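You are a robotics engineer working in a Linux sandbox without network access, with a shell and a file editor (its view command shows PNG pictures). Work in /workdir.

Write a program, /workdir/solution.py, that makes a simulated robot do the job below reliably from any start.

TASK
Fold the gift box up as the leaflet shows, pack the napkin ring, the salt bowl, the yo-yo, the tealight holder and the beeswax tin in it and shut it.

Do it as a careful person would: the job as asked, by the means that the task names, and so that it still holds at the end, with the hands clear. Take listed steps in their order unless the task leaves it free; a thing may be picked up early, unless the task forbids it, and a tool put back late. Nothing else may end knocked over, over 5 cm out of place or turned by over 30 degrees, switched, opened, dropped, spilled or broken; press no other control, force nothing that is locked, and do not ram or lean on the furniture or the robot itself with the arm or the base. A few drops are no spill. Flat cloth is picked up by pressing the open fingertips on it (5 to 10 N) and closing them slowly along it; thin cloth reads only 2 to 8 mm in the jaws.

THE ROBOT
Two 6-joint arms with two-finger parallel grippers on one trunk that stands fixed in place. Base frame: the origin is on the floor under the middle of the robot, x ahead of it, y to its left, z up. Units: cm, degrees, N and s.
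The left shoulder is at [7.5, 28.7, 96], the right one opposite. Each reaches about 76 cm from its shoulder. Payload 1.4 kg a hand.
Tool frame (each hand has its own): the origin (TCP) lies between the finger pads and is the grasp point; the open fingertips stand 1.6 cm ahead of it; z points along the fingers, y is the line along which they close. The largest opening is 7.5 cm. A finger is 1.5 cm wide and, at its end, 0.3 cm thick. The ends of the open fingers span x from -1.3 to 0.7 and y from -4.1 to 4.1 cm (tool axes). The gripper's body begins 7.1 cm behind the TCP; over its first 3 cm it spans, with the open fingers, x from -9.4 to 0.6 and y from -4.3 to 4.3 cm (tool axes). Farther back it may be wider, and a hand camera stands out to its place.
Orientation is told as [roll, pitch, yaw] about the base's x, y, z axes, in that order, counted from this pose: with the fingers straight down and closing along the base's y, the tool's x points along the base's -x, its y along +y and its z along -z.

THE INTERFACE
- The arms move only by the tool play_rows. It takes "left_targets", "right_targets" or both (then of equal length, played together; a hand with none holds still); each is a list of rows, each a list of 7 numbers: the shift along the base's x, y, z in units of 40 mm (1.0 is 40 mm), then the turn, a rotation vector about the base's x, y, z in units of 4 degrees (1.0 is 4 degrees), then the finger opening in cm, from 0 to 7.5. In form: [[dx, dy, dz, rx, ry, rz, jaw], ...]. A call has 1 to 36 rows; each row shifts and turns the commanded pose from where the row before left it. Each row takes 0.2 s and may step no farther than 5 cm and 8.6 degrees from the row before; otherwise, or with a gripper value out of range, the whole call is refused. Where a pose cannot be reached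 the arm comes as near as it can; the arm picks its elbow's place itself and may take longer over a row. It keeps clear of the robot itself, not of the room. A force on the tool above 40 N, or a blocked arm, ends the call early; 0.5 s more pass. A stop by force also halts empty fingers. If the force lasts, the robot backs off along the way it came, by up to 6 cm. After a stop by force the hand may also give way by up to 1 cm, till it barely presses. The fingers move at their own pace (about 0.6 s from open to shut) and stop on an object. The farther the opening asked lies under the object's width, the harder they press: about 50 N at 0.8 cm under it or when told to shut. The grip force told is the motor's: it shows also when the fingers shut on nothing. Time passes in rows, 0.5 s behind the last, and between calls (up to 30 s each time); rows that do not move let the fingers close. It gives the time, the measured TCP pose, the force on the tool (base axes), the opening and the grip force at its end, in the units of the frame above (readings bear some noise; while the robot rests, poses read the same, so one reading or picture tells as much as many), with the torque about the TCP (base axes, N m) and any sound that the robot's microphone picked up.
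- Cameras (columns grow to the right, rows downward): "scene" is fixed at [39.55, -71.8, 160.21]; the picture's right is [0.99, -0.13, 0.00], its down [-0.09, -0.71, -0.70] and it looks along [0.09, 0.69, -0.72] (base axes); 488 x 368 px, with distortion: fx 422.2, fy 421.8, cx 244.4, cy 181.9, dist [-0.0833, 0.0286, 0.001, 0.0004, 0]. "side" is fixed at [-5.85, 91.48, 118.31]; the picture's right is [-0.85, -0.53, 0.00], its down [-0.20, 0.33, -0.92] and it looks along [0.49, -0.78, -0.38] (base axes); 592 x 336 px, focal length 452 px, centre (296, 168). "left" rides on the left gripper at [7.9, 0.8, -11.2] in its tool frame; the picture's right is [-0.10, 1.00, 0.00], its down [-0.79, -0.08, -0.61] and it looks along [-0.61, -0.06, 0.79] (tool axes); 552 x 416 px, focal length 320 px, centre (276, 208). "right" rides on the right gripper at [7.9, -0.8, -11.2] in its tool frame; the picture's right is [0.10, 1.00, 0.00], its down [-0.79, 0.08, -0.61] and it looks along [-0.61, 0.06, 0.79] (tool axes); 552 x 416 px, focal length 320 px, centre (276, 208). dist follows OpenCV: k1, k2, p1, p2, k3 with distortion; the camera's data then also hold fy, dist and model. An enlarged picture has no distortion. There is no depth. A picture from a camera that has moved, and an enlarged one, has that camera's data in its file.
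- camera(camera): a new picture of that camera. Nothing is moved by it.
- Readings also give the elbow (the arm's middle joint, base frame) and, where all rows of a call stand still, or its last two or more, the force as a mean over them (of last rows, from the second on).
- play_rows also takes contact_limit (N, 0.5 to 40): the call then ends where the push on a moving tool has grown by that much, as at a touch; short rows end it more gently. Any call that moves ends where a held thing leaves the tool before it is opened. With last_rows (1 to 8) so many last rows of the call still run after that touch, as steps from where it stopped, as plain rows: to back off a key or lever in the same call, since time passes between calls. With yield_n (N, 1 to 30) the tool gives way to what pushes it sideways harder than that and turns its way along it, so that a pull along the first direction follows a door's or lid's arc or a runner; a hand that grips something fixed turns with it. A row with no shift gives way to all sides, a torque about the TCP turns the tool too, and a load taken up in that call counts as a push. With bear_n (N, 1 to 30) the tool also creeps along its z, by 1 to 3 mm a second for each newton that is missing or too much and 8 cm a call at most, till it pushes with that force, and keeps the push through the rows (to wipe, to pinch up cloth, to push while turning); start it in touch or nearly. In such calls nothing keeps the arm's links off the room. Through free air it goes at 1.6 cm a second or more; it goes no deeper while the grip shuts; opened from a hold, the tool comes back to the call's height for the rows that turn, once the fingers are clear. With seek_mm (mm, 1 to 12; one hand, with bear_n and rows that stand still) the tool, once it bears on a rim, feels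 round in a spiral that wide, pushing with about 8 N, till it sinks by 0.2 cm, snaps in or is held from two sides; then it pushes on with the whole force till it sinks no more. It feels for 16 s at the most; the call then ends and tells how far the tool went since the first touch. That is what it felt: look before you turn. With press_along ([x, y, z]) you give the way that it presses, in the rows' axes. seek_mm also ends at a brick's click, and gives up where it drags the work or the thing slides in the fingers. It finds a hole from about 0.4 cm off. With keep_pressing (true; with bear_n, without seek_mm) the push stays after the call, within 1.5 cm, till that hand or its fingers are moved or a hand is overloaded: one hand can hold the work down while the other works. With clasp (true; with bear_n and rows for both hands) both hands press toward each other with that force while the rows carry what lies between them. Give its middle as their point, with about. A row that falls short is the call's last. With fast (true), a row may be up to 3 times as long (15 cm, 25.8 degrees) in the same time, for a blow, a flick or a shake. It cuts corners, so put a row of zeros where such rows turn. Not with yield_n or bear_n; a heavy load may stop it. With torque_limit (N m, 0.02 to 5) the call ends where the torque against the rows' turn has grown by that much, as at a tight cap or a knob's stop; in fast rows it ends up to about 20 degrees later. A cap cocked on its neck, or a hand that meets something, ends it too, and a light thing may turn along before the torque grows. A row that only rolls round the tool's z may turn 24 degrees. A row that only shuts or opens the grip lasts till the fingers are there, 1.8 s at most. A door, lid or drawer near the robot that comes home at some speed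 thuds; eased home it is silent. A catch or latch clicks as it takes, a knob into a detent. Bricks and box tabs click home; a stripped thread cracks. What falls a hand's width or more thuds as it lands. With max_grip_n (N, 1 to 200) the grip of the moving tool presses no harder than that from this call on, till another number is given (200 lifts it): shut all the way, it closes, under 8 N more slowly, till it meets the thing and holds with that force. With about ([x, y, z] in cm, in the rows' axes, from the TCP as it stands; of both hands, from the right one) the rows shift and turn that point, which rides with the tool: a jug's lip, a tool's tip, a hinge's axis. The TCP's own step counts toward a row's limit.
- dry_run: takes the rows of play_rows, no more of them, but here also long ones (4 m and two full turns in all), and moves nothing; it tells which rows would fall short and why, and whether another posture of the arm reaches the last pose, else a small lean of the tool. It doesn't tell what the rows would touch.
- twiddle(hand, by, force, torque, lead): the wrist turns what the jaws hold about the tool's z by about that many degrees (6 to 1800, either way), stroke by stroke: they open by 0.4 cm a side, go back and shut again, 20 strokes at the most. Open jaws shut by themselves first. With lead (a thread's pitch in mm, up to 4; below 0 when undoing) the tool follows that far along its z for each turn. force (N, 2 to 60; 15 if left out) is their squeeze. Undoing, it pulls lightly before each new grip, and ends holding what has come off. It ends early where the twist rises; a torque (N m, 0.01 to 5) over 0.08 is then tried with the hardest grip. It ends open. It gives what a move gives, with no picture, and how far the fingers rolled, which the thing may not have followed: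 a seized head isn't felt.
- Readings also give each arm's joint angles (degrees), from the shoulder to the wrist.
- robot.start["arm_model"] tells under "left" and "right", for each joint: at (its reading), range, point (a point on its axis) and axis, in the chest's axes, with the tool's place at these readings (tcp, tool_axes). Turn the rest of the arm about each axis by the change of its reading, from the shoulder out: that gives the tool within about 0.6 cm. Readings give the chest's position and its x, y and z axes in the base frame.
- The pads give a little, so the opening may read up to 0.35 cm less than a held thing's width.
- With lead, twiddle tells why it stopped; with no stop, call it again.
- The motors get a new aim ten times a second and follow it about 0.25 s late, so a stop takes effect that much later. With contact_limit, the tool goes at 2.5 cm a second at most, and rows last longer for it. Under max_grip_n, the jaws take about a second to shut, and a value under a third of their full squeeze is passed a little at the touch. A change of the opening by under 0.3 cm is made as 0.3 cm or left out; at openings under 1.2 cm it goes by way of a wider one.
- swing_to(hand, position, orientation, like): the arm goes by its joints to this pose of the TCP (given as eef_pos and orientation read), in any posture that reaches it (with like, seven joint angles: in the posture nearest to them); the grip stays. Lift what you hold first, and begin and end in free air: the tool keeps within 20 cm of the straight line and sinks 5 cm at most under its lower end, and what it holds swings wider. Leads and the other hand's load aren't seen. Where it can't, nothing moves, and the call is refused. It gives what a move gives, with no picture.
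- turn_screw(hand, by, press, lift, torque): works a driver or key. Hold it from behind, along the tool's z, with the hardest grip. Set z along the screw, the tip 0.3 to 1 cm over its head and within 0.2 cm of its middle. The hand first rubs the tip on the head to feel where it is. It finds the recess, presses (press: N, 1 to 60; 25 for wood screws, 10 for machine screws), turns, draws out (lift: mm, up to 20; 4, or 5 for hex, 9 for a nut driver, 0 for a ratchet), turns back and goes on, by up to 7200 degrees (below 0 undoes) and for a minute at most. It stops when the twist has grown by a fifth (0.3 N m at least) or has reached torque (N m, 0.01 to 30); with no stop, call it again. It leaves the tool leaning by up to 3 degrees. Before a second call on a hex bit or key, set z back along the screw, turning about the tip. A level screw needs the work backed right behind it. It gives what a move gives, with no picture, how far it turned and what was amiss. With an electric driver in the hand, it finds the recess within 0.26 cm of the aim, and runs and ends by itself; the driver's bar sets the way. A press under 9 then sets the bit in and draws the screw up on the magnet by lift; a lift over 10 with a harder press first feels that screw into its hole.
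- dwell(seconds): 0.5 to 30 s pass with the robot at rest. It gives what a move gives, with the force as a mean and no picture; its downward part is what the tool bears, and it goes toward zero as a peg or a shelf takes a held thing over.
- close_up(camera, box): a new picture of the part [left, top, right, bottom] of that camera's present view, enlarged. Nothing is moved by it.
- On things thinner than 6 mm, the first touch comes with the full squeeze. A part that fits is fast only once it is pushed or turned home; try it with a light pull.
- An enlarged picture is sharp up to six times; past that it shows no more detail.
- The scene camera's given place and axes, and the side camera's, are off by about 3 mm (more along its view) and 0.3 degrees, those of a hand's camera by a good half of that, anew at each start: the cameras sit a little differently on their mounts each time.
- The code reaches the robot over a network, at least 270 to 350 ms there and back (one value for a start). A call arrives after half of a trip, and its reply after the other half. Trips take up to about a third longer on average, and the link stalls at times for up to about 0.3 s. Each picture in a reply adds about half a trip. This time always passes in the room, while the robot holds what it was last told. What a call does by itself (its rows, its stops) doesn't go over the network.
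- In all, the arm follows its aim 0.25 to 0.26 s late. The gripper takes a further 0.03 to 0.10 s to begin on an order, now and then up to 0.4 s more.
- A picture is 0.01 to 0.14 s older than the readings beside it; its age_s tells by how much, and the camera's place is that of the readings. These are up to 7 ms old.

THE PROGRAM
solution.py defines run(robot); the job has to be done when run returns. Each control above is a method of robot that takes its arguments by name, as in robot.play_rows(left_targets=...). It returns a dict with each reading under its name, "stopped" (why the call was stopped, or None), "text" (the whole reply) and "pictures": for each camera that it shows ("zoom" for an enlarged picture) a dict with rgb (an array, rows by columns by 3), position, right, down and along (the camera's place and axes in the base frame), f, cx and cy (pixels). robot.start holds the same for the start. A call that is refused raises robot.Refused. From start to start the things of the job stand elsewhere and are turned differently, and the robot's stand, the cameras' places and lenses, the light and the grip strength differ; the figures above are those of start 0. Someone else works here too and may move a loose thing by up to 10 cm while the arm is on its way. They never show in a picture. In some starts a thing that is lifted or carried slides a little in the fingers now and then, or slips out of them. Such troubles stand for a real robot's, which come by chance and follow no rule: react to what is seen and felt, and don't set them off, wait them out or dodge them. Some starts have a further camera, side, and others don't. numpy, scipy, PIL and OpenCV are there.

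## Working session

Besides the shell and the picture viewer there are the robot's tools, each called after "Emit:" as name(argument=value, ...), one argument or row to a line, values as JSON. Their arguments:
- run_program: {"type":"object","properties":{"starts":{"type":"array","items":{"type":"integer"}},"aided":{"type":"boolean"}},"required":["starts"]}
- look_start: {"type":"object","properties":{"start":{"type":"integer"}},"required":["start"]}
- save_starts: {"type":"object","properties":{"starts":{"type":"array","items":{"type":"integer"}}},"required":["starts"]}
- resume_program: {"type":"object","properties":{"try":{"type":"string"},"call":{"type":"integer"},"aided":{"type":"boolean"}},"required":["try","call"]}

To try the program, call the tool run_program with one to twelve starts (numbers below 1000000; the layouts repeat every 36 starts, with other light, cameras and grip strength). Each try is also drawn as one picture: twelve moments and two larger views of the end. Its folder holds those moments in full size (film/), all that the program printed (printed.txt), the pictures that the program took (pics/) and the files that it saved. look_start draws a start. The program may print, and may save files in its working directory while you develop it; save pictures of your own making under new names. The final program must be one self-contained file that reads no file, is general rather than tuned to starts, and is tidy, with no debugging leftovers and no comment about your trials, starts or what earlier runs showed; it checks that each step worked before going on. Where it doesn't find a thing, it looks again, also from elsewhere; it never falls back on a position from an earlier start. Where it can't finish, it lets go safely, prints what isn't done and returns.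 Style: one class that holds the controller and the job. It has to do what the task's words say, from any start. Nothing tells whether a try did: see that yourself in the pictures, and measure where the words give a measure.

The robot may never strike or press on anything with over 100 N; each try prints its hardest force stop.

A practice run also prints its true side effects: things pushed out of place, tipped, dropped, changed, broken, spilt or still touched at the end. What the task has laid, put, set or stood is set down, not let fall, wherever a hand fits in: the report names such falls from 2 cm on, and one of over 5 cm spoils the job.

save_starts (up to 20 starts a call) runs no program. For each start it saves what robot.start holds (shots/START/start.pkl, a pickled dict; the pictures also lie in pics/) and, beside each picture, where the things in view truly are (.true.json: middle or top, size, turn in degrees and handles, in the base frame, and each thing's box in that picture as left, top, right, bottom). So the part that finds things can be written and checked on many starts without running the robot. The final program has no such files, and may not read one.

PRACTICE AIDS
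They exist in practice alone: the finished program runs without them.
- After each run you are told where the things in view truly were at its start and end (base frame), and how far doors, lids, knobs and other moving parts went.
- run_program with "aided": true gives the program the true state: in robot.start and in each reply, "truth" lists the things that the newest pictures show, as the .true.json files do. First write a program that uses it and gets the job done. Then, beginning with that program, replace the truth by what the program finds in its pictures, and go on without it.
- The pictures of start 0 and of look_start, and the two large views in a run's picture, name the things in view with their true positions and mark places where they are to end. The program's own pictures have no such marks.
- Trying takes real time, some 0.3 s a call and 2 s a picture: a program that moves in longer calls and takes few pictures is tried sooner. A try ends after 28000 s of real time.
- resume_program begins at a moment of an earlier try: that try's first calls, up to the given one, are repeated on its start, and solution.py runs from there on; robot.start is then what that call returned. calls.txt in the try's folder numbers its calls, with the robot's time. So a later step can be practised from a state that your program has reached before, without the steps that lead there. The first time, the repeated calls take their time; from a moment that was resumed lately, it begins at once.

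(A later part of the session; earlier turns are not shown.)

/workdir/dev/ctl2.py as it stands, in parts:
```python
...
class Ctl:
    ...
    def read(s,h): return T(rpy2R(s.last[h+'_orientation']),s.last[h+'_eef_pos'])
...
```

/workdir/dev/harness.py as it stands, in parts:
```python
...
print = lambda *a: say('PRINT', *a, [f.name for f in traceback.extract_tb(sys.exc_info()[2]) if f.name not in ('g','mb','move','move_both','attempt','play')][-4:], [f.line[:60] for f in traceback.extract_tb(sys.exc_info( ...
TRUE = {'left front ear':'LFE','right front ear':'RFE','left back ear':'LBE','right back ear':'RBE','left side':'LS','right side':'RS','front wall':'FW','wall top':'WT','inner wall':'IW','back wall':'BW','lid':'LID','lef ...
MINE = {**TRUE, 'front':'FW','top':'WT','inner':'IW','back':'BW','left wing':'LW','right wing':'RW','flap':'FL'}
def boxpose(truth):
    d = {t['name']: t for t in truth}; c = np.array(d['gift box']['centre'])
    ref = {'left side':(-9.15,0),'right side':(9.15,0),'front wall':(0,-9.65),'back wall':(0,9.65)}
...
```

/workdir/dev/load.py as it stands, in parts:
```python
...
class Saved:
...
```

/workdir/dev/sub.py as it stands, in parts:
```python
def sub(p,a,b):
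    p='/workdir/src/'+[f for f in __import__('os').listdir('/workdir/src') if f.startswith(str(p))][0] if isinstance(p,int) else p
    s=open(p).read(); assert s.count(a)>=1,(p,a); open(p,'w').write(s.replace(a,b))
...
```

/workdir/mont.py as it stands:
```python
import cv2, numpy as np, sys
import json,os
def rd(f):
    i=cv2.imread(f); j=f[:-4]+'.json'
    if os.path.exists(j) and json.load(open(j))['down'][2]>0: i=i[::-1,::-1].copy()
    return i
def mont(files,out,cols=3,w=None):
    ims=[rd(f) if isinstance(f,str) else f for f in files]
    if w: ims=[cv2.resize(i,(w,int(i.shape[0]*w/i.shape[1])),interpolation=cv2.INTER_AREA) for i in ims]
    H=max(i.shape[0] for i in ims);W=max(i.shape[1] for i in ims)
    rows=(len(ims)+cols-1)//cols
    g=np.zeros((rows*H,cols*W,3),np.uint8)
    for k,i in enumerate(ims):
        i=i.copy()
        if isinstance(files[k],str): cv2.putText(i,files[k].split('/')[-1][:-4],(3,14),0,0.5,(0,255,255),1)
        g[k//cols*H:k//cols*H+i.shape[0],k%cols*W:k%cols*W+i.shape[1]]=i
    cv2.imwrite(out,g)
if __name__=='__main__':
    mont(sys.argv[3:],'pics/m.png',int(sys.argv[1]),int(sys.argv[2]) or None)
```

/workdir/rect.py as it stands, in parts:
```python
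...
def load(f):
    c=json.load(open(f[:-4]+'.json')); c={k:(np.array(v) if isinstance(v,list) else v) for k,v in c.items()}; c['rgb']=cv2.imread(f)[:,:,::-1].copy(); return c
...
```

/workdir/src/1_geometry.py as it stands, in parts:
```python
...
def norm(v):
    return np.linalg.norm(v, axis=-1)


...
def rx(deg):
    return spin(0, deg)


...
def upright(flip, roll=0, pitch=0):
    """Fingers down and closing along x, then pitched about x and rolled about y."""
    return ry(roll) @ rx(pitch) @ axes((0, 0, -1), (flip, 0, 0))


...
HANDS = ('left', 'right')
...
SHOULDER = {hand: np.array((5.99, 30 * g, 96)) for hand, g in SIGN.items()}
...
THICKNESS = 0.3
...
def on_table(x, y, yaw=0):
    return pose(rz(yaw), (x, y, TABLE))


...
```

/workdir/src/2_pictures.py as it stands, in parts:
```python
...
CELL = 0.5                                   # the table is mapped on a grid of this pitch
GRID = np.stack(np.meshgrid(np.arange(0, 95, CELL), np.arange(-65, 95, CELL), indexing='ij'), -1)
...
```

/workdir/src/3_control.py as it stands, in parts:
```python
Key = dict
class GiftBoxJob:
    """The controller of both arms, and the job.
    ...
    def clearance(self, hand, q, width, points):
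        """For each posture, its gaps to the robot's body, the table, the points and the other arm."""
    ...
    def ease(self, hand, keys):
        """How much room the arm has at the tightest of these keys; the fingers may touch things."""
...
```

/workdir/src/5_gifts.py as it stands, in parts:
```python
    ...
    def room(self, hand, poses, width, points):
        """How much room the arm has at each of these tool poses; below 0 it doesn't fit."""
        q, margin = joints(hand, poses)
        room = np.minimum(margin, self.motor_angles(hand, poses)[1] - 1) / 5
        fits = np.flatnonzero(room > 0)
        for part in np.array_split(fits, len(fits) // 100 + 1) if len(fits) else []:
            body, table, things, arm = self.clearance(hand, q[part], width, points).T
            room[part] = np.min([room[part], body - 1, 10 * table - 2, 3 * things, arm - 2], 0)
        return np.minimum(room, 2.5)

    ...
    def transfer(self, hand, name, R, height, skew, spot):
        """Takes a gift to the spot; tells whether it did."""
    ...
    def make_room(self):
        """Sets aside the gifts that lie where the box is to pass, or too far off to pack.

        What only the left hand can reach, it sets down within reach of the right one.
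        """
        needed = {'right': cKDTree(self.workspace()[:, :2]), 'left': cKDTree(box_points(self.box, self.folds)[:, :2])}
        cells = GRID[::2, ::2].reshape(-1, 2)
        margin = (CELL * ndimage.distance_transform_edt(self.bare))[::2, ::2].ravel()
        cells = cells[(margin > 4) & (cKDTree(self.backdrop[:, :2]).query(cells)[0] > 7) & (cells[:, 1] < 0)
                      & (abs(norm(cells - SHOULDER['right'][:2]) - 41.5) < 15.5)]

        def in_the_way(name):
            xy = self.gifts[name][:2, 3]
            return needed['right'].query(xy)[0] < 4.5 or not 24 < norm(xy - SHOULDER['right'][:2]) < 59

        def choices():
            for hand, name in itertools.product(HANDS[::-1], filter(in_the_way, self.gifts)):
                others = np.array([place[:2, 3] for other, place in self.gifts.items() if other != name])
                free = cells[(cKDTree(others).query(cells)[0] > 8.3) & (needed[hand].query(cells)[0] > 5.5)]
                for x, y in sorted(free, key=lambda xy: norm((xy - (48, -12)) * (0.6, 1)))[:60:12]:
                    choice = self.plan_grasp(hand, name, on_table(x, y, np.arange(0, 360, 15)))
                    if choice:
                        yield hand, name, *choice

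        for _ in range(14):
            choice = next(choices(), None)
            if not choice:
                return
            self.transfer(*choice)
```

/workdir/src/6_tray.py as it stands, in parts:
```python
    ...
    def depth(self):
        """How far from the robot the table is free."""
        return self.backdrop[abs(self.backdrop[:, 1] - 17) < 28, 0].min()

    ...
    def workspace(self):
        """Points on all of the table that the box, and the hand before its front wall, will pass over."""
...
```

```bash
cd /workdir; cat src/7_lid.py; cat mockall.sh; cat mk2.py; cat lg.sh
```

```text
    # ---------------------------------------------------------------------------- folding the lid

    def panel(self, name, **folds):
        return panel_poses({**self.folds, **folds})[INDEX[name]]

    def bring_tray(self, *goal):
        """Takes the tray by its front wall to a station, and keeps hold of it."""
        self.park('left')
        if not self.tray_held:
            self.box = on_table(*self.box[:2, 3], yaw_of(self.box))
            self.look('right')
            self.above_front()
            self.grip_front(0.8)
            self.tray_held = True
        now = (*apply(self.box, (0, -9.8, 0))[:2], yaw_of(self.box), atan2(*self.box[2, 1:3]))
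        self.frame = np.eye(4)
        self.move('right', Key(push=(0, 0, -1)), *[self.tray_key(station(*at)) for at in np.linspace(now, goal, 9)[1:]],
                  Key(push=(0, 0, -6)))
        self.frame = self.box = station(*goal)

    @staticmethod
    def tray_key(box):
        return Key(R=box[:3, :3] @ rz(90) @ upright(1), at=apply(box, (0, -9.3, 0.8)), speed=1, turn=3)

    def best_station(self, keys, *ranges):
        """The station, out of these ranges, at which the left arm has most room for the keys."""
        def merit(place):
            self.frame = self.box = station(*place)
            return min(self.ease('left', keys), self.ease('right', [self.tray_key(np.eye(4))]), 3) - place[3] / 60

        box = self.box
        best = max(itertools.product(*ranges), key=merit)
        self.frame = self.box = box
        return best

    def look_at_lid(self, name, toward):
        self.move('left', Key(width=5, squeeze=0, tip=(0, 0)))
        self.look('left', {'back': (15, 50), name: (0, 110)}, ('lid', 'left wing', 'right wing', 'flap'), toward, 30)
        return self.folds[name]

    def bend_keys(self, name, R, at, out, top):
        """Keys that lead the jaws onto a panel's faces, round its crease, and back and off."""
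        def key(angle, shift=0, **more):
            M = self.panel(name, **{name: angle})
            return Key(R=M[:3, :3] @ R, at=apply(M, np.add(at, shift)), **more)

        now = self.folds.get(name, 0)
        return ([key(now, out, width=5, squeeze=0, tip=(0, 0)), key(now), Key(width=0, rows=4)],
                [*map(key, np.linspace(now, top, 28))],
                [*map(key, np.linspace(top, 0.6 * top, 11)), Key(width=2.5, rows=2), key(0.6 * top, out)])

    def bend(self, name, onto, around, off):
        self.travel('left', onto[0])
        self.move('left', *onto[1:], hold=3, max_grip_n=40)
        if not 0.05 < self.opening('left') < 0.7:
            raise RuntimeError(f'the {name} is not in the jaws')
        self.move('left', *around, hold=28)
        self.move('left', *off)

    def pinch_keys(self, g, gap):
        """Keys that lead the jaws round the lid's edge and a standing wing, shut them, and lead them off."""
        lid = self.panel('lid')
        R = axes((-g * sin(14 - 6 * g), -cos(14 - 6 * g), 0), (0, 0, -g))

        def key(inward, y, z, roll, width, squeeze=0, **pace):
            return Key(R=lid[:3, :3] @ ry(g * roll) @ R, at=apply(lid, (g * (8.7 - inward), y, z)),
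                       tip=(0.6, g), width=width, squeeze=squeeze, **pace)

        return ([key(2.5, 38.5, -1.5, 10, 7.5), key(2.5, 29, -1.3, 10, 7.5), key(4.3, 29, -0.3, 40, 7.5)],
                [key(4.3, 29, 0, roll, width, width - gap, turn=3)
                 for roll, width in ((40, 6.1), (30, 4.7), (20, 3.4), (10, 2.3), (0, gap + 0.1))],
                [key(4.3, 29, 0, 5, 3.5), key(4, 29, -1, 15, 7.5), key(3, 29, -1, 15, 7.5), key(3, 39, -1, 15, 7.5)])

    def pinch_wing(self, g, gap):
        """Pinches a standing wing nearly flat onto the lid; tells whether the jaws got that far."""
        onto, shut, off = self.pinch_keys(g, gap)
        self.travel('left', onto[0])
        self.move('left', *onto[1:], shut[0], Key(rows=4), *shut[1:3], max_grip_n=14)
        self.move('left', *shut[3:], hold=30, max_grip_n=28 if self.opening('left') < 4.6 else 14)
        flat = self.opening('left') < 2.1
        self.move('left', *off)
        return flat

    def fold_wing(self, g):
        """Bends a wing up, then pinches it until it stays past the square."""
        wing, pinches = f'{FLANK[g]} wing', 0

        def bending():
            return self.bend_keys(wing, axes((0, -1, 0), (0, 0, -g)), (11.1 * g, 29.3, 0.15), (0, 5.5, 0), 143)

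        keys = sum(bending(), [])[::3] + sum(self.pinch_keys(g, 1.6), [])
        self.bring_tray(*self.best_station(keys, (43, 41), (-9, -6), (36, 28, 20), range(8, 39, 6)))
        for _ in range(6):
            angle = self.look_at_lid(wing, (0, -0.8, -1))
            if angle > 91.5 - pinches or pinches > 2:
                return
            if angle < 72:
                self.bend(wing, *bending())
            else:
                pinches += self.pinch_wing(g, 1.5 - 0.25 * pinches)
            self.folds[wing] = 84
        raise RuntimeError(f'the {wing} springs back')

    def fold_flap(self):
        """Bends the flap well past the square."""
        def bending():
            return self.bend_keys('flap', axes((sin(40), -cos(40), 0), (0, 0, -1)), (3, 34.5, 0.15), (-2, 4.5, 0), 120)

        self.bring_tray(*self.best_station(sum(bending(), [])[::3], (41, 43), (-6, -9), (0, 6), (0, 6, 12)))
        for _ in range(3):
            if self.look_at_lid('flap', (0.6, 0, -1)) > 60:
                return
            self.bend('flap', *bending())
            self.folds['flap'] = 70
        raise RuntimeError('the flap springs back')

    def lid_key(self, back, lid, dip, gap=0.1, tilt=0, **more):
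        """The shut fingers on the lid's outside."""
        M = inv(station(0, 0, 0)) @ station(0, 0, 0, tilt) @ self.panel('lid', back=back, lid=lid)
        return Key(R=pointing(-90, dip, 80), at=apply(M, (0, 27, -gap)), tip=(0, 0), width=0, squeeze=0, **more)

    def crease_lid(self):
        """Pushes the lid up and over for a while, so that it stays high enough to get behind it."""
        tilt = max(55 - self.folds['back'], 12)
        self.bring_tray(*self.last_station(), tilt)
        self.frame = station(*self.last_station())
        self.move('left', Key(width=0, squeeze=0))
        self.travel('left', self.lid_key(self.folds['back'] - 1, 0, 25, 2.5, tilt))
        way = ((55 - tilt, 0, 25, tilt), (44, 2, 25, 11), (54, 8, 30, 0), (63, 16, 40, 0), (72, 28, 45, 0), (80, 38, 45, 0))
        self.move_both({'left': [self.lid_key(*at, tilt=tilt) for *at, tilt in way],
                        'right': [self.tray_key(inv(self.frame) @ station(*self.last_station(), at[3])) for at in way]})
        self.box = self.frame
        self.wait(10)
        self.move('left', self.lid_key(72, 28, 45), self.lid_key(58, 22, 40), self.lid_key(40, 15, 25), Key(by=(0, 3, -1)))
        self.folds.update(back=40, lid=9)
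        self.let_go('right')
        self.park('left')

    # ------------------------------------------------------------------------ packing and shutting

    def pack(self):
        """Sets the gifts on the tray's floor: the ring in the middle and the others round it."""
        self.park('left')
        self.look('right')
        for _ in range(12):
            if len(self.packed) == len(GIFTS):
                return
            hand, name, choice = next(self.ways_to_pack(), (None,) * 3)
            if not hand:
                raise RuntimeError('no gift can be reached')
            if self.transfer(hand, name, *choice):
                self.packed.add(name)
        raise RuntimeError('the gifts keep slipping')

    def ways_to_pack(self):
        taken = [apply(inv(self.box), self.gifts[name][:3, 3])[:2] for name in self.packed]
        for hand, name in itertools.product(HANDS[::-1], GIFTS):
            if name not in self.packed:
                places = [(0, 0.25)] if name == 'napkin ring' else itertools.product((-4.6, 4.6), (4.6, -4.1))
                for x, y in places:
                    if all(norm(other - (x, y)) > 4 for other in taken):
                        turns = np.arange(0, 360, 90 if 'square' in GIFTS[name] else 15)
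                        choice = self.plan_grasp(hand, name, self.box @ pose(rz(turns), (x, y, THICKNESS)))
                        if choice:
                            yield hand, name, choice

    @staticmethod
    def tuck_key(y, z, inward=0, upward=0):
        return Key(R=pointing(85, 55, 270), at=(0, y, z), push=(0, inward, upward), tip=(0, 0), width=0,
                   squeeze=0, speed=0.5)

    def swing_lid(self):
        """Pushes the lid over until its wings have entered the tray, which the right hand backs."""
        back, lid = self.folds['back'], self.folds['lid']
        way = [(45, 12, 25), (58, 18, 35), (72, 22, 45), (85, 28, 45), (90, 40, 45), (90, 50, 45), (90, 60, 45)]
        way = [(max(b, back), max(l, lid), dip if lid < 25 else 45) for b, l, dip in way] + [(90, 70, 45)]
        self.travel('right', self.tuck_key(-15, 5))
        self.move('right', self.tuck_key(-13, 2.5), self.tuck_key(-10.3, 2.5))
        self.move('left', Key(width=0, squeeze=0))
        self.travel('left', self.lid_key(back, lid, way[0][2], 2.5))
        self.move('left', *[self.lid_key(*at, speed=1) for at in way], hold=15)
        self.move('right', self.tuck_key(-13, 2.5), self.tuck_key(-15, 5))
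        self.folds.update(back=90, lid=68)

    def leave_lid(self):
        """Takes the left hand back along the lid's arc, so that a lid that isn't home can follow it."""
        self.move('left', Key(push=(0, 0, 0)),
                  *[self.lid_key(90, lid, 45, 2) for lid in np.arange(min(self.folds['lid'], 85), 14, -10)])
        self.park('left')
        self.look_among('right', [dict(back=88, lid=92, flap=88), dict(back=88, lid=75, flap=70),
                                  *[dict(back=45, lid=lid, flap=62) for lid in (20, 38, 56)]], (0.5, 0.2, -1))

    def tuck_flap(self):
        """Presses the flap in behind the front wall with one hand while the other brings the lid down."""
        _, y, z = apply(self.panel('flap'), (0, 36.97, 0))
        self.travel('right', self.tuck_key(y - 2.5, z - 0.8))
        way = ((70, 0, y, z - 0.9), (70, 0, -9.3, z - 1.2, 2), (70, 0, -7.6, 7, 4, 1), (74, 2, -7.5, 6, 4, 2),
               (77, 5, -7.6, 5.6, 4, 4), (80, 8, -8, 6, 3, 5), (82, 8, -8.7, 6.3, 3, 5))
        self.move_both({'left': [self.lid_key(90, at[0], 45, push=(0, 0, -at[1]), rows=4) for at in way],
                        'right': [self.tuck_key(*at[2:]) for at in way]}, hold=2)
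        self.move('right', Key(push=(0, 0, 0), by=(0, -1, 0.5), rows=4), Key(by=(0, -6, 2)))
        self.move('left', self.lid_key(90, 89, 45, speed=0.3, push=(0, 0, -5)), hold=20)
        self.folds.update(back=88, lid=92, flap=88)

    def shut(self):
        """Swings the lid over, tucks the flap in and presses the lid home."""
        self.park('left')
        self.move('right', Key(width=0, squeeze=0))
        self.look('right', {'back': (25, 90), 'lid': (0, 70)}, toward=(0.5, 0, -1))
        astray = norm(offset(inv(station(*self.last_station())) @ self.box) / (3, 3, 1, 1, 1, 8)) > 1
        if astray and self.folds['back'] + self.folds['lid'] < 115:
            self.bring_tray(*self.last_station(), 0)
            self.let_go('right')
            self.look('right')
        self.swing_lid()
        self.look('right', {'lid': (20, 80)}, toward=(0.3, 0.5, -1))
        if self.folds['lid'] > 58:
            self.tuck_flap()
        self.leave_lid()
        if self.folds['lid'] < 85:
            raise RuntimeError('the lid springs open')
#!/bin/bash
# mockall.sh starts...: runs the mock on a snapshot of solution.py; output in /tmp/mock/out_N.txt
cp /workdir/solution.py /tmp/mock/snap.py; export SRC=/tmp/mock/snap.py G='TIGHT|rror|mock|PRINT|GAVE' OMP_NUM_THREADS=1 OPENBLAS_NUM_THREADS=1
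echo "$@" | tr ' ' '\n' | xargs -P 2 -I{} sh -c 'python3 /workdir/mock2.py {} > /tmp/mock/out_{}.txt 2>&1; rm -f /tmp/mock/{}/view*'
for n in "$@"; do uniq /tmp/mock/out_$n.txt | cut -c1-${W:-170} | tail -${T:-6}; done
"""mk2.py EXPERIMENT [RUN CALL]: builds solution.py from src/, the harness and an experiment; 'final' builds the real one."""
import sys,glob,pickle,zlib,base64
src=''.join(open(f).read() for f in sorted(glob.glob('/workdir/src/[1-9]*.py')))
if sys.argv[1]!='final':
    st=''
    if len(sys.argv)>2:
        f=glob.glob('/workdir/runs/%s*/state_%s.pkl'%(sys.argv[2],sys.argv[3]))[0]; st=base64.b64encode(zlib.compress(pickle.dumps(pickle.load(open(f,'rb'))[0]))).decode(); src+='\nSTATE_FILE=%r\n'%f
    src+='\nSTATE=%r\n'%st+open('/workdir/dev/harness.py').read()+open('/workdir/dev/%s.py'%sys.argv[1]).read()
open('/workdir/solution.py','w').write(src); compile(src,'solution.py','exec')
#!/bin/bash
# lg.sh [regex] [lines]: logs of all starts of the last run
cd /workdir; n=$(ls runs | tail -1 | cut -c1-3); for d in runs/${R:-$n}_*${S}; do echo "## $d $(tail -1 $d/calls.txt | cut -c1-30)"; grep -E "${1:-.}" $d/log.txt | cut -c1-${W:-200} | tail -${2:-60}; done; date +%H:%M
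```

```bash
cd /workdir; cat mock2.py; cat dev/harness.py dev/g2.py; cat dev/sub.py; ls dev; ls shots | tr '\n' ' '
```

```text
"""Kinematic stand-in with flat-shaded pictures: mock2.py START"""
import sys,os,json,glob,pickle,time
D='/tmp/mock/'+sys.argv[1]; os.makedirs(D,exist_ok=True); os.chdir(D); os.system('rm -f *.pkl')
exec(compile(open(os.environ.get('SRC','/workdir/solution.py')).read(),'/workdir/solution.py','exec'))
JOB=[]; _init=GiftBoxJob.__init__
def init(s,r): JOB[:]=[s]; _init(s,r)
GiftBoxJob.__init__=init
_stroke=GiftBoxJob.stroke
def stroke(s,g,*a,**k):
    _stroke(s,g,*a,**k); s.folds[FLANK[g]+' side']+=20; s.box=s.box@pose(p=(-g*0.7,0,0))
GiftBoxJob.stroke=stroke
class Mock:
    class Refused(Exception): pass
    def __init__(s,n):
        s.start=pickle.load(open(f'/workdir/shots/{n}/start.pkl','rb')); d={t['name']:t for f in glob.glob(f'/workdir/shots/{n}/pics/*.true.json') for t in json.load(open(f))['things']}
        s.start['truth']=list(d.values()); s.box=boxpose(s.start['truth']); s.gifts={k:on_table(*d[k]['centre'][:2],d[k]['yaw']) for k in GIFTS}
        if 'STATE_FILE' in globals(): s.start.update(pickle.load(open(STATE_FILE,'rb'))[1])
        s.st=dict(s.start,text='',stopped=None); s.n=0; s.moved=False; s.edge=json.load(open('/workdir/dev/edges.json'))[n%36]; s.foot=float(os.environ.get('FOOT',max(54,s.box[0,3]+22,s.edge+37,*[M[0,3]+8 for M in s.gifts.values() if M[1,3]>-5])))
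    def out(s): s.n+=1; s.st['time_s']+=0.9; return dict(s.st)
    def get(s,h): return pose(Rotation.from_euler('xyz',s.st[h+'_orientation'],degrees=True).as_matrix()@FINGERS_DOWN,s.st[h+'_eef_pos'])
    def swing_to(s,hand,position,orientation,like=None): s.st[hand+'_eef_pos']=position; s.st[hand+'_orientation']=orientation; return s.out()
    def play_rows(s,**k):
        s.moved=True
        for h in HANDS:
            Ms=[]
            for r in k.get(h+'_targets',[]):
                r=np.array(r); assert norm(r[:3])<=1.25 and norm(r[3:6])<=2.15 and 0<=r[6]<=7.5,r
                M=s.get(h); s.st[h+'_eef_pos']=(M[:3,3]+r[:3]*4).tolist(); s.st[h+'_orientation']=Rotation.from_matrix(from_vector(r[3:6]*4)@M[:3,:3]@FINGERS_DOWN).as_euler('xyz',degrees=True).tolist()
                s.st[h+'_gripper_width']=max(.2,JOB[0].aim[h]['width']); s.st['heard']='click'; Ms.append(s.get(h)); s.st['time_s']+=0.2
            if Ms:
                q,m=joints(h,np.array(Ms)); g=JOB[0].clearance(h,q,s.st[h+'_gripper_width'],JOB[0].backdrop).min(0)
                if m.min()<-1 or (g<(1,-12,0.8,1.5)).any(): say('TIGHT',h,'joint %.1f'%m.min(),q[m.argmin()].round(),'body/table/leaflet/arm',g.round(1),[f.name for f in traceback.extract_stack()[3:-4]][-4:])
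        return s.out()
    def camera(s,camera):
        if camera not in HANDS or not s.moved and 'STATE_FILE' not in globals(): return s.out()
        j=JOB[0]; p=dict(s.start['pictures'][camera]); v=dict(rgb=p['rgb'],f=p['f'],centre=np.array((p['cx'],p['cy']))-.5,pose=true_camera(camera,joints(camera,s.get(camera))[0],j.error[camera] if j.bare is not None else USUAL_ERROR+ERROR_SPREAD*np.cos(np.arange(22)*2.1)))
        box,gifts=(j.box,j.gifts) if j.bare is not None else (s.box,s.gifts); tan=np.array(j.colours[camera][1] if camera in j.colours else (170,135,90.))
        im=np.zeros_like(p['rgb']); im[:]=j.colours[camera][0] if camera in j.colours else (70,65,62); im[draw(v,[apply(inv(v['pose']),[(x,y,74) for x in (s.foot,s.foot+20) for y in (y0,y0+5)]) for y0 in range(0,45,5) if apply(inv(v['pose']),(s.foot,y0,74))[2]>22])>0]=220
        u,w=np.meshgrid(np.arange(552),np.arange(416)); ray=np.stack([(u-v['centre'][0])/v['f'],(w-v['centre'][1])/v['f'],u*0+1],-1)@v['pose'][:3,:3].T; im[v['pose'][0,3]+ray[...,0]*(74-v['pose'][2,3])/np.minimum(ray[...,2],-.01)<s.edge]=(72,70,60)
        im[draw_box(v,box@panel_poses(j.folds))>0]=tan
        for n,M in gifts.items(): t=GIFTS[n]['looks']; im[draw(v,[apply(inv(v['pose'])@M,GIFTS[n]['hull'])])>0]=np.minimum(255,np.array(j.colours[camera][0] if camera in j.colours else (70,65,62))*np.exp(np.array([t[0],0,-t[1]])+t[2]+.1))
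        p['rgb']=im; return {**s.out(),'pictures':{camera:p}}
    def __getattr__(s,a): return lambda **k: s.out()
for n in sys.argv[1:]:
    m=Mock(int(n)); run(m); say('mock',n,'calls',m.n,'time',round(m.st['time_s']))
os.system('cut -c1-200 log.txt | grep -E "%s" | tail -%s'%(os.environ.get('G','.'),os.environ.get('N',25)))

import pickle, time, traceback, base64, zlib
np.set_printoptions(precision=2, suppress=True, linewidth=250)
LOG = open('log.txt', 'w')
import builtins
def say(*a): builtins.print(*a, file=LOG, flush=True)
import sys
print = lambda *a: say('PRINT', *a, [f.name for f in traceback.extract_tb(sys.exc_info()[2]) if f.name not in ('g','mb','move','move_both','attempt','play')][-4:], [f.line[:60] for f in traceback.extract_tb(sys.exc_info()[2]) if 'self.move(' in f.line or 'self.travel(' in f.line][:1])
TRUE = {'left front ear':'LFE','right front ear':'RFE','left back ear':'LBE','right back ear':'RBE','left side':'LS','right side':'RS','front wall':'FW','wall top':'WT','inner wall':'IW','back wall':'BW','lid':'LID','left lid wing':'LW','right lid wing':'RW','lid flap':'FL'}
MINE = {**TRUE, 'front':'FW','top':'WT','inner':'IW','back':'BW','left wing':'LW','right wing':'RW','flap':'FL'}
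def boxpose(truth):
    d = {t['name']: t for t in truth}; c = np.array(d['gift box']['centre'])
    ref = {'left side':(-9.15,0),'right side':(9.15,0),'front wall':(0,-9.65),'back wall':(0,9.65)}
    A = [(0,0)]; B = [c[:2]]
    for k, v in ref.items():
        if 'gift box '+k in d: A.append(v); B.append(d['gift box '+k]['pivot'][:2])
    A = np.array(A)@[1,1j]; B = np.array(B)@[1,1j]
    y = np.angle(np.sum((B-B.mean())*np.conj(A-A.mean()))) if len(A) > 2 else np.radians(d['gift box']['yaw']); o = B.mean()-A.mean()*np.exp(1j*y)
    return on_table(o.real, o.imag, np.degrees(y))
class Spy:
    def __init__(s, robot): s.r = robot; s.start = robot.start; s.Refused = robot.Refused; s.n = 0; s.true = {}; s.ang = {}; s.last = robot.start; s.note()
    def note(s):
        s.fresh = set()
        for t in s.last.get('truth') or []:
            s.true[t['name']] = t
            if 'now' in t and t['name'][9:] in TRUE: s.ang[TRUE[t['name'][9:]]] = t['now']; s.fresh.add(TRUE[t['name'][9:]])
    def __getattr__(s, a):
        def call(**k):
            s.n += 1; r = s.last = getattr(s.r, a)(**k); s.note()
            if a == 'swing_to': say('   > resync', k['hand'])
            for l in r.get('text', '').splitlines():
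                if not l.startswith(('left_','right_','time_s','chest','truth','left joints','right joints','stops so far','taken')): say('   >', s.n, l[:130])
            return r
        return call
class Dev(GiftBoxJob):
    def __init__(s, robot):
        super().__init__(Spy(robot))
        if STATE:
            d = pickle.loads(zlib.decompress(base64.b64decode(STATE))); s.robot.n = d.pop('calls'); s.edge = 26.0; s.__dict__.update(d)
    def save(s, tag):
        d = {k: v for k, v in s.__dict__.items() if k not in ('robot', 'reply') and not callable(v)}
        pickle.dump(({**d, 'calls': s.robot.n}, {k: v for k, v in s.reply.items() if k != 'pictures'}), open(f'state_{s.robot.n}.pkl', 'wb'))
        say('==', tag, 'call', s.robot.n, 't', round(s.reply['time_s']), 'cpu', round(time.process_time()))
    def make_view(s, camera, picture):
        v = super().make_view(camera, picture)
        pickle.dump({**{k: x for k, x in v.items() if k not in ('rgb', 'card')}, 'raw': cv2.imencode('.png', picture['rgb'])[1], 'clear': np.packbits(v['clear'] > 0), 'box': s.box, 'folds': dict(s.folds), 'gifts': dict(s.gifts), 'truth': s.robot.last.get('truth')}, open(f'view_{s.robot.n:03d}.pkl', 'wb'))
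        return v
    def solve_errors(s, *a):
        s.mis = super().solve_errors(*a); return s.mis
    def measure(s, view, box, free):
        SHARE[0] = ''; ok = super().measure(view, box, free)
        say(' look', s.robot.n, view['camera'][0], SHARE[0][:-1], '(%.1f,%.1f,%.0f)' % (*s.box[:2, 3], yaw_of(s.box)), s.boxerr(), ' '.join('%s=%.0f/%.0f' % (MINE[n], s.folds.get(n, 0), s.robot.ang.get(MINE[n], np.nan)) for n in free))
        return ok
    def boxerr(s):
        try: e = offset(inv(boxpose(s.robot.last['truth']))@s.box); return 'err%.1f,%.1f,%.1f' % (e[0], e[1], e[5])
        except Exception: return ''
    def gifterr(s):
        return ' '.join('%s:%.1f,%.1f' % (n[:4], *(p[:2, 3]-s.robot.true[n]['centre'][:2])) + (',%.0f' % ((yaw_of(p)-s.robot.true[n]['yaw']+45) % 90-45) if n[0] == 't' else '') for n, p in s.gifts.items() if n in s.robot.true)
    def state(s, tag='', *hs, only=None):
        out = []; Fi = inv(s.frame)
        for h in hs:
            M = s.place_of(h); k = s.aim[h]
            out.append(f"{h[0]}{apply(Fi@M, s.tip_point(k['tip'], s.opening(h))).round(1)} dR{(Fi[:3,:3]@to_vector(M[:3,:3]@k['pose'][:3,:3].T)).round().astype(int)} w{s.opening(h)} g{s.reply[h+'_gripper_force']:.0f} F{(Fi[:3,:3]@s.reply[h+'_contact_force']).round().astype(int)}")
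        say(tag, s.boxerr(), ' '.join('%s=%.0f' % (k, a) for k, a in sorted(s.robot.ang.items()) if abs(a) > 1.5 and k in s.robot.fresh and (not only or k in only)), *out)
def traced(s,name,only,part=slice(-4,None),watch=True):
    f=getattr(s,name)
    def g(*a,**k):
        m=s.move_both; tr=[]
        def mb(paths,**o):
            m(paths,**o); h=list(paths)[0]; tr.append('/'.join('%.0f'%s.robot.ang[n] if n in s.robot.fresh else '?' for n in only(*a))+'w%.1f'%s.opening(h)+'F%.0f'%norm(np.array(s.reply[h+'_contact_force'])))
        if watch: s.move_both=mb
        try: return f(*a,**k)
        finally:
            s.__dict__.pop('move_both',None); say(name,*[x for x in a if np.size(x)==1],*k.values(),' '.join(tr[part]))
    g.__name__=name
    setattr(s,name,g)
SHARE = ['']
_fit_box = fit_box
def fit_box(*a, **k):
    r = _fit_box(*a, **k); SHARE[0] += '%.2f%s ' % (r.share, ''.join('!' + MINE.get(n, n) for n in r.amiss)); return r
def run(robot):
    try: experiment(robot)
    except Exception as e: say('Error', repr(e)[:150], [(f.name, f.lineno) for f in traceback.extract_tb(e.__traceback__)][2:][-7:])
def experiment(robot):
    s=Dev(robot); done=getattr(s,'stepno',None) or {2:3,3:4,4:6,5:10,6:11,7:12,8:14,9:15,10:16,11:17}.get(getattr(s,'done',0),0)
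    side=lambda g,*a:['LS' if g<0 else 'RS']; fw=lambda *a:['FW','WT','IW']
    traced(s,'stroke',side,slice(-2,None)); traced(s,'crease_side',side,slice(-5,-3)); traced(s,'slide_box',lambda *a:['LS','RS'],slice(1,2)); traced(s,'draw_nearer',lambda:[],slice(0))
    traced(s,'fold_ear',lambda g,e:['LR'[g>0]+'FB'[e>0]+'E','LR'[g>0]+'S'],slice(5,7)); traced(s,'raise_front',fw,slice(-3,None)); traced(s,'roll_front',fw); traced(s,'sink_tabs',fw); traced(s,'fold_back',lambda:['BW'],slice(-4,-1))
    traced(s,'fold_wing',lambda g:['LR'[g>0]+'W'],slice(-5,-2)); traced(s,'fold_flap',lambda:['FL'],slice(-4,-2)); traced(s,'crease_lid',lambda:['BW','LID'],slice(-4,-2)); traced(s,'shut',lambda:['BW','LID','FL'],slice(-6,None))
    traced(s,'transfer',lambda *a:[],slice(-4,-1))
    for s.stepno,st in list(enumerate(s.steps(),1))[done:]:
        if not s.attempt(*st): say('GAVE UP',st[0]); return
        if s.stepno==1: say('cal',len(s.mis),s.mis.max().round(1),s.boxerr(),'edge',s.edge)
        if s.stepno in (2,17): say('gifts',s.gifterr(),'depth',s.depth())
        s.save(st[0])
    say('DONE',' '.join('%s=%.0f'%x for x in s.robot.ang.items()))
def sub(p,a,b):
    p='/workdir/src/'+[f for f in __import__('os').listdir('/workdir/src') if f.startswith(str(p))][0] if isinstance(p,int) else p
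    s=open(p).read(); assert s.count(a)>=1,(p,a); open(p,'w').write(s.replace(a,b))
def redef(n,name,text):
    """replaces a method or function"""
    import re,glob
    p=glob.glob(f'/workdir/src/{n}_*.py')[0]; s=open(p).read()
    m=re.search(r'^( *)def %s\(.*?(?=^\1(?:def |@|# ---|[A-Za-z])|^[A-Za-z#]|\Z)'%name,s,re.S|re.M) if False else None
    L=s.split('\n'); i=next(k for k,l in enumerate(L) if l.lstrip().startswith(f'def {name}(')); ind=len(L[i])-len(L[i].lstrip()); j=i+1
    while j<len(L) and (not L[j].strip() or len(L[j])-len(L[j].lstrip())>ind): j+=1
    while not L[j-1].strip(): j-=1
    open(p,'w').write('\n'.join(L[:i]+(text.strip('\n').split('\n') if text else [])+L[j+(not text):]))
a1.py
a10.py
a2.py
a3.py
a4.py
a5.py
a6.py
a7.py
a8.py
a9.py
a9b.py
b1.py
b10.py
b11.py
b2.py
b3.py
b4.py
b5.py
b6.py
b7.py
b8.py
b9.py
base.py
box0.py
cal0.py
cal1.pkl
cal2.pkl
calvals.py
col0.py
col1.py
ctl0.py
ctl1.py
ctl2.py
dry1.pkl
dry2.pkl
dry3.pkl
e1.py
e10.py
e11.py
e12.py
e13.py
e14.py
e15.py
e16.py
e17.py
e2.py
e3.py
e4.py
e5.py
e6.py
e7.py
e8.py
e9.py
edges.json
f1.py
f10.py
f11.py
f12.py
f13.py
f14.py
f15.py
f16.py
f17.py
f2.py
f3.py
f4.py
f5.py
f6.py
f7.py
f8.py
f9.py
feat.py
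g1.py
g2.py
g3.py
harness.py
lay.py
lib2.py
lib3.py
load.py
srch.py
sub.py
t_blank.py
vis0.py
0 1 10 11 12 13 14 15 16 17 18 19 2 20 21 22 23 24 25 26 27 28 29 3 30 31 32 33 34 35 4 5 6 7 8 9 
```

```bash
cd /workdir; python3 mk2.py g2; cat dev/edges.json; ls shots/35/pics; python3 mont.py 2 700 shots/35/pics/*scene.png shots/35/pics/*left.png shots/35/pics/*right.png $(ls shots/35/pics/*side.png 2>/dev/null); T=30 ./mockall.sh 35 20; grep -v '>' /tmp/mock/20/log.txt | grep -v look | cut -c1-110
```

```text
[26.5, 26.5, 17.0, 22.0, 27.0, 17.0, 27.0, 21.5, 17.0, 26.5, 32.5, 26.5, 22.0, 22.0, 27.0, 22.5, 21.5, 17.0, 21.5, 27.5, 32.5, 26.5, 27.0, 17.0, 27.5, 22.0, 22.0, 31.5, 26.5, 31.5, 32.0, 27.0, 21.5, 22.0, 17.0, 37.0]000_left.json
000_left.png
000_left.true.json
000_right.json
000_right.png
000_right.true.json
000_scene.json
000_scene.png
000_scene.true.json
000_side.json
000_side.png
000_side.true.json
PRINT Trouble in folding the back wall: the left hand can't reach ['fold_back', 'travel'] ["self.travel('left', Key(way[0], at=way[0]['at'] + (0, 0, 6),"]
GAVE UP folding the back wall
mock 35 calls 386 time 1045
mock 20 calls 670 time 1828
cal 21 0.2 err0.6,0.0,-0.1 edge 33.5
== finding the blank call 79 t 153 cpu 9
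gifts napk:0.5,0.1 teal:0.5,0.0,-1 salt:0.5,0.1 yo-y:0.5,0.1 bees:0.6,0.2 depth 78.5
== finding the gifts call 124 t 228 cpu 12
transfer right napkin ring 0.6 0 w4.5F0 w4.5F0 w4.5F0
transfer right salt bowl 0.6 0 w5.2F0 w5.2F0 w5.2F0
transfer right beeswax tin 0.6 0 w5.0F0 w5.0F0 w5.0F0
transfer left tealight holder 1.2 0 w5.4F1 w5.4F1 w5.4F1
transfer left tealight holder 0.6 0 w5.4F1 w5.4F1 w5.4F1
transfer left tealight holder 0.6 0 w5.4F1 w5.4F1 w5.4F1
transfer left tealight holder 0.6 0 w5.4F1 w5.4F1 w5.4F1
transfer left tealight holder 0.6 0 w5.4F1 w5.4F1 w5.4F1
transfer left tealight holder 0.6 0 w5.4F1 w5.4F1 w5.4F1
transfer left tealight holder 0.6 0 w5.4F1 w5.4F1 w5.4F1
transfer left tealight holder 0.6 0 w5.4F1 w5.4F1 w5.4F1
transfer left tealight holder 0.6 0 w5.4F1 w5.4F1 w5.4F1
transfer left tealight holder 0.6 0 w5.4F1 w5.4F1 w5.4F1
transfer left tealight holder 0.6 0 w5.4F1 w5.4F1 w5.4F1
== making room call 268 t 526 cpu 27
stroke -1 left -1 0 30 14 0w0.2F1 0w0.2F1
stroke -1 left -1 0 30 11 0w0.2F1 0w0.2F1
stroke -1 left -1 0 30 11 0w0.2F1 0w0.2F1
slide_box 0/?w0.2F1
stroke 1 left -1 0 30 18 ?w0.2F1 ?w0.2F1
stroke 1 left -1 0 46 11 ?w0.2F1 ?w0.2F1
stroke 1 left -1 0 46 11 ?w0.2F1 ?w0.2F1
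== raising the sides call 329 t 696 cpu 32
slide_box 0/?w7.0F0
crease_side -1 0w7.0F0 0w0.2F0
== creasing the left side call 349 t 775 cpu 33
slide_box 0/?w0.2F1
crease_side 1 ?w7.0F1 ?w0.2F1
== creasing the right side call 368 t 849 cpu 35
fold_ear 1 -1 ?/?w0.2F0 ?/?w0.2F0
== folding the right front ear call 382 t 906 cpu 36
fold_ear 1 1 ?/?w0.2F1 ?/?w0.2F1
== folding the right back ear call 396 t 963 cpu 37
slide_box 0/?w0.2F1
fold_ear -1 -1 
== folding the left front ear call 416 t 1037 cpu 38
fold_ear -1 1 0/0w0.2F1 0/0w0.2F1
== folding the left back ear call 430 t 1095 cpu 39
raise_front -0/-0/0w0.2F0 -0/-0/0w0.2F1 -0/-0/0w6.0F0
roll_front -0/-0/0w3.2F0 -0/-0/0w1.4F0 -0/-0/0w1.4F0 -0/-0/0w1.4F0
sink_tabs -0/-0/0w1.4F0 -0/-0/0w1.4F0 -0/-0/0w3.0F0
sink_tabs -0/-0/0w0.9F0 -0/-0/0w0.9F0 -0/-0/0w3.0F0
== folding the front wall call 466 t 1205 cpu 42
fold_back -0w0.2F1 -0w0.2F1 -0w3.2F1
== folding the back wall call 479 t 1248 cpu 43
fold_wing -1 0w3.4F1 0w1.1F1 0w7.5F1
== folding the left wing call 527 t 1395 cpu 47
fold_wing 1 ?w3.4F1 ?w1.1F1 ?w7.5F1
== folding the right wing call 570 t 1542 cpu 51
fold_flap ?w0.2F1 ?w2.5F1
== folding the flap call 585 t 1591 cpu 53
crease_lid -0/?w0.2F1 -0/?w0.2F1
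== creasing the lid call 594 t 1624 cpu 53
transfer right napkin ring 0.6 0 w4.5F0 w4.5F0 w4.5F0
transfer right tealight holder 0.6 0 w5.4F0 w5.4F0 w5.4F0
transfer right salt bowl 0.6 0 w5.2F0 w5.2F0 w5.2F0
transfer right yo-yo 0.6 0 w5.2F0 w5.2F0 w5.2F0
transfer right beeswax tin 0.6 0 w5.0F0 w5.0F0 w5.0F0
gifts napk:-16.2,2.3 teal:-33.3,1.6,20 salt:-16.0,7.1 yo-y:-11.9,29.6 bees:4.7,8.0 depth 78.5
== packing the gifts call 647 t 1748 cpu 57
shut -0/?/?w0.2F1 -0/?/?w0.2F0 -0/?/?w0.2F1 -0/?/?w0.2F1 -0/?/?w0.2F1 -0/?/?w0.2F0
== shutting the lid call 670 t 1827 cpu 60
DONE LS=0 LFE=-0 LBE=0 FW=-0 WT=-0 IW=0 BW=-0 LW=0
mock 20 calls 670 time 1828
```

View /workdir/pics/m.png

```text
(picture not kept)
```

```bash
cd /workdir; cat dev/load.py; ls /tmp/mock/20 /tmp/mock/35
```

```text
import pickle,json,glob,time,sys
exec(''.join(open(f).read() for f in sorted(glob.glob('/workdir/src/[1-8]*.py'))))
np.set_printoptions(precision=2,suppress=True,linewidth=200)
class Saved:
    Refused=KeyError
    def __init__(s,n): s.start=pickle.load(open(f'/workdir/shots/{n%36}/start.pkl','rb'))
    def camera(s,camera): return s.start
def truth(n): return {t['name']:t for f in glob.glob(f'/workdir/shots/{n%36}/pics/*.true.json') for t in json.load(open(f))['things']}
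def show(ims,cols):
    ims=[np.clip(i,0,255).astype(np.uint8) for i in ims]; ims+=[ims[0]*0]*(-len(ims)%cols)
    cv2.imwrite('/workdir/pics/m.png',np.vstack([np.hstack(ims[i:i+cols]) for i in range(0,len(ims),cols)])[...,::-1])
NAMES=('napkin ring','salt bowl','yo-yo','tealight holder','beeswax tin')

_h=open('/workdir/dev/harness.py').read(); exec(_h[_h.index('TRUE ='):_h.index('class Spy')])
def loadview(f):
    v=pickle.load(open(f,'rb')); raw=cv2.imdecode(v['raw'],1); v['raw']=raw; v['rgb']=cv2.GaussianBlur(raw.astype(np.float32),(0,0),0.7)
    v['clear']=np.unpackbits(v['clear'])[:raw.shape[0]*raw.shape[1]].reshape(raw.shape[:2]).astype(np.float32)
    if 'tan' in v:
        w=np.array((1,0,-v['table'][0]/v['table'][2]),np.float32); v['card']=np.clip(2.5*(v['rgb']@w)/(v['tan']@w)-0.4,0,1)
    return v
def views(run,*ns): return [loadview(f) for f in sorted(glob.glob(f'/workdir/runs/{run}/view_*.pkl')) if not ns or int(f[-7:-4]) in ns]
def job(run,call,n=0):
    d,r=pickle.load(open(glob.glob(f'/workdir/runs/{run}/state_{call}.pkl')[0],'rb')); s=GiftBoxJob(Saved(n)); s.__dict__.update(d); s.reply=r; return s
/tmp/mock/20:
log.txt
state_124.pkl
state_268.pkl
state_329.pkl
state_349.pkl
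state_368.pkl
state_382.pkl
state_396.pkl
state_416.pkl
state_430.pkl
state_466.pkl
state_479.pkl
state_527.pkl
state_570.pkl
state_585.pkl
state_594.pkl
state_647.pkl
state_670.pkl
state_79.pkl

/tmp/mock/35:
log.txt
state_128.pkl
state_169.pkl
state_232.pkl
state_251.pkl
state_270.pkl
state_284.pkl
state_298.pkl
state_318.pkl
state_331.pkl
state_367.pkl
state_80.pkl
```

```bash
cd /workdir; cat >> dev/load.py <<'E'
def mjob(n,call):
    d,r=pickle.load(open(f'/tmp/mock/{n}/state_{call}.pkl','rb')); s=GiftBoxJob(Saved(n)); s.__dict__.update(d); s.reply=r; return s
E
cat > /tmp/t1.py <<'E'
exec(open('/workdir/dev/load.py').read())
for c in (124,268):
    s=mjob(20,c); print(c,{n[:4]:p[:2,3].round(1).tolist() for n,p in s.gifts.items()}, s.box[:2,3], s.edge)
    t=cKDTree(s.workspace()[:,:2]); print({n[:4]:(round(t.query(p[:2,3])[0],1), round(norm(p[:2,3]-SHOULDER['right'][:2]),1)) for n,p in s.gifts.items()})
cells = GRID[::2, ::2]
margin = (CELL * ndimage.distance_transform_edt(s.bare))[::2, ::2]
ok=(margin > 4) & (cKDTree(s.backdrop[:, :2]).query(cells)[0] > 7) & (cells[..., 1] < 0)& (abs(norm(cells - SHOULDER['right'][:2]) - 41.5) < 15.5)
need=t.query(cells)[0]>5.5
G=cKDTree([p[:2,3] for p in s.gifts.values()]).query(cells)[0]
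for i in range(70,26,-2):
    print(i,''.join('G' if G[i,j]<2.5 else '#' if not need[i,j] else ('o' if G[i,j]>8.3 else '-') if ok[i,j] else '.' if s.bare[2*i,2*j] else ' ' for j in range(80,5,-1)))
E
python3 /tmp/t1.py
```

```text
124 {'napk': [59.1, -1.5], 'teal': [70.6, 2.1], 'salt': [55.6, -11.7], 'yo-y': [58.1, -23.4], 'bees': [43.9, -10.1]} [49.58 21.68] 33.5
{'napk': (0.6, np.float64(60.3)), 'teal': (9.2, np.float64(72.1)), 'salt': (1.3, np.float64(52.9)), 'yo-y': (9.6, np.float64(52.5)), 'bees': (0.4, np.float64(42.8))}
268 {'yo-y': [58.1, -23.4], 'napk': [51.0, -28.0], 'salt': [60.0, -15.0], 'bees': [62.0, -31.0], 'teal': [48.0, -12.0]} [49.58 21.68] 33.5
{'yo-y': (9.6, np.float64(52.5)), 'napk': (5.6, np.float64(45.1)), 'salt': (5.5, np.float64(56.1)), 'bees': (16.9, np.float64(56.0)), 'teal': (0.3, np.float64(45.7))}
70 ..................................................................         
68 ###########.......................................................         
66 #############....................................................          
64 ################.####........................GGG................           
62 #############################GGG...---------GGGGG------o........           
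60 ############################GGGGG----GGG-----GGG-------oooooo....          
58 #############################GGG#---GGGGG-------------ooooooo....          
56 ###################################--GGG------------oooooooooo....         
54 ####################################---------------ooooooooooo....         
52 ####################################-----GGGGG------ooooooooooo....        
50 ##########################GGG############GGGGG------oooooooooooo....       
48 #########################GGGGG##################---ooooooooooooo....       
46 ##########################GGG###################--ooooooooooooooo....      
44 ################################################ooooooooooooooooo......    
42 ################################################ooooooooooooooooooo....... 
40 ################################################ooooooooooooooooooooo....  
38 ################################################ooooooooooooooooooooo....  
36 ################################################........................   
34 ################################################.......................    
32 ###############################################                            
30 ##################################                                         
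28 #################################                                          
```

```bash
cd /workdir; cat > /tmp/e.py <<'E'
exec(open('/workdir/dev/sub.py').read())
sub(5,"""            body, table, things, arm = self.clearance(hand, q[part], width, points).T
            room[part] = np.min([room[part], body - 1, 10 * table - 2, 3 * things, arm - 2], 0)""",
"""            body, table, things, _ = self.clearance(hand, q[part], width, points).T
            room[part] = np.min([room[part], body - 1, 10 * table - 2, 3 * things], 0)""")
sub(5,"""            for hand, name in itertools.product(HANDS[::-1], filter(in_the_way, self.gifts)):
                others""","""            for hand, name in itertools.product(HANDS[::-1], filter(in_the_way, self.gifts)):
                if (hand, name) in moved:
                    continue
                others""")
sub(5,"""        for _ in range(14):
            choice = next(choices(), None)
            if not choice:
                return
            self.transfer(*choice)""","""        moved = set()
        for _ in range(14):
            choice = next(choices(), None)
            if not choice:
                return
            if self.transfer(*choice):
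                moved.add(choice[:2])""")
E
python3 /tmp/e.py
cat > /tmp/t1.py <<'E'
exec(open('/workdir/dev/load.py').read())
s=mjob(35,367)
def keys(pitch, along, roll=0):
    hinge = np.array((0, 9.65, THICKNESS / 2))
    k=[Key(R=rx(-tilt)@upright(1, roll, pitch), at=hinge + rx(-tilt) @ ((-9.15, along, 2.2) - hinge), tip=(0, 0), push=np.array((0, 0.2, -1)) * np.interp(tilt, (0, 60, 90), (0, 3, 14))) for tilt in range(0, 96, 5)]
    return [Key(k[0],at=k[0]['at']+(0,0,6))]+k
print(s.box[:2,3],s.edge,s.depth())
for x in (35,39,43,45,48):
  for y in (1,4,7.5,12):
    s.frame=s.box=on_table(x,y)
    print(x,y,[round(float(s.ease('left',keys(p,a))),1) for p in (20,25,30,36,42) for a in (3,1)])
E
python3 /tmp/t1.py
```

```text
[48.34  0.81] 37.5 74.5
35 1 [0.1, 1.9, 1.3, 1.7, 1.5, 1.1, 0.4, -1.8, -2.4, -4.3]
35 4 [0.1, 0.6, 1.3, 2.2, 2.0, 2.2, 1.8, 1.0, 0.3, -1.7]
35 7.5 [-5.3, -5.5, -2.3, -2.5, 0.8, 0.6, 2.4, 2.8, 2.2, 1.1]
35 12 [-9.0, -9.1, -6.7, -6.8, -4.5, -4.6, -2.0, -2.1, 0.8, 0.7]
39 1 [0.1, 2.0, 1.3, 1.9, 1.4, 0.0, -1.5, -3.4, -3.9, -8.2]
39 4 [0.1, 1.6, 1.3, 3.2, 2.6, 2.0, 1.2, 0.0, -1.4, -2.9]
39 7.5 [-4.0, -4.2, -0.6, -1.3, 1.8, 1.6, 3.0, 2.1, 1.4, 0.3]
39 12 [-7.9, -8.0, -5.4, -5.6, -3.2, -3.3, -0.3, -0.4, 1.8, 1.7]
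43 1 [0.1, 2.0, 1.3, 0.4, 0.0, -2.9, -3.5, -7.9, -8.3, -11.8]
43 4 [0.1, 2.0, 1.3, 2.5, 2.0, 0.8, 0.1, -2.3, -2.9, -5.7]
43 7.5 [-2.9, -3.1, 0.4, 0.2, 2.5, 2.3, 2.2, 1.1, 0.4, -1.7]
43 12 [-6.9, -7.0, -4.3, -4.5, -2.1, -2.3, 0.6, 0.5, 2.2, 1.9]
45 1 [0.1, 1.6, 1.1, -1.6, -1.8, -5.9, -6.5, -9.9, -10.3, -13.7]
45 4 [0.1, 2.0, 1.3, 1.8, 1.4, -0.1, -1.5, -3.8, -4.2, -8.6]
45 7.5 [-2.4, -2.6, 0.8, 0.6, 2.6, 2.3, 1.6, 0.4, -0.2, -2.6]
45 12 [-6.4, -6.5, -3.8, -4.0, -1.6, -1.8, 1.0, 0.9, 2.2, 1.3]
48 1 [0.1, -1.4, -1.7, -5.8, -5.9, -9.1, -9.7, -13.0, -13.5, -16.8]
48 4 [0.1, 2.0, 1.3, 0.3, -0.0, -3.5, -3.9, -8.1, -8.5, -11.8]
48 7.5 [-1.8, -2.0, 1.3, 1.1, 2.3, 1.1, 0.5, -1.9, -2.5, -5.4]
48 12 [-5.7, -5.9, -3.2, -3.3, -0.5, -0.7, 1.5, 1.4, 1.5, 0.3]
```

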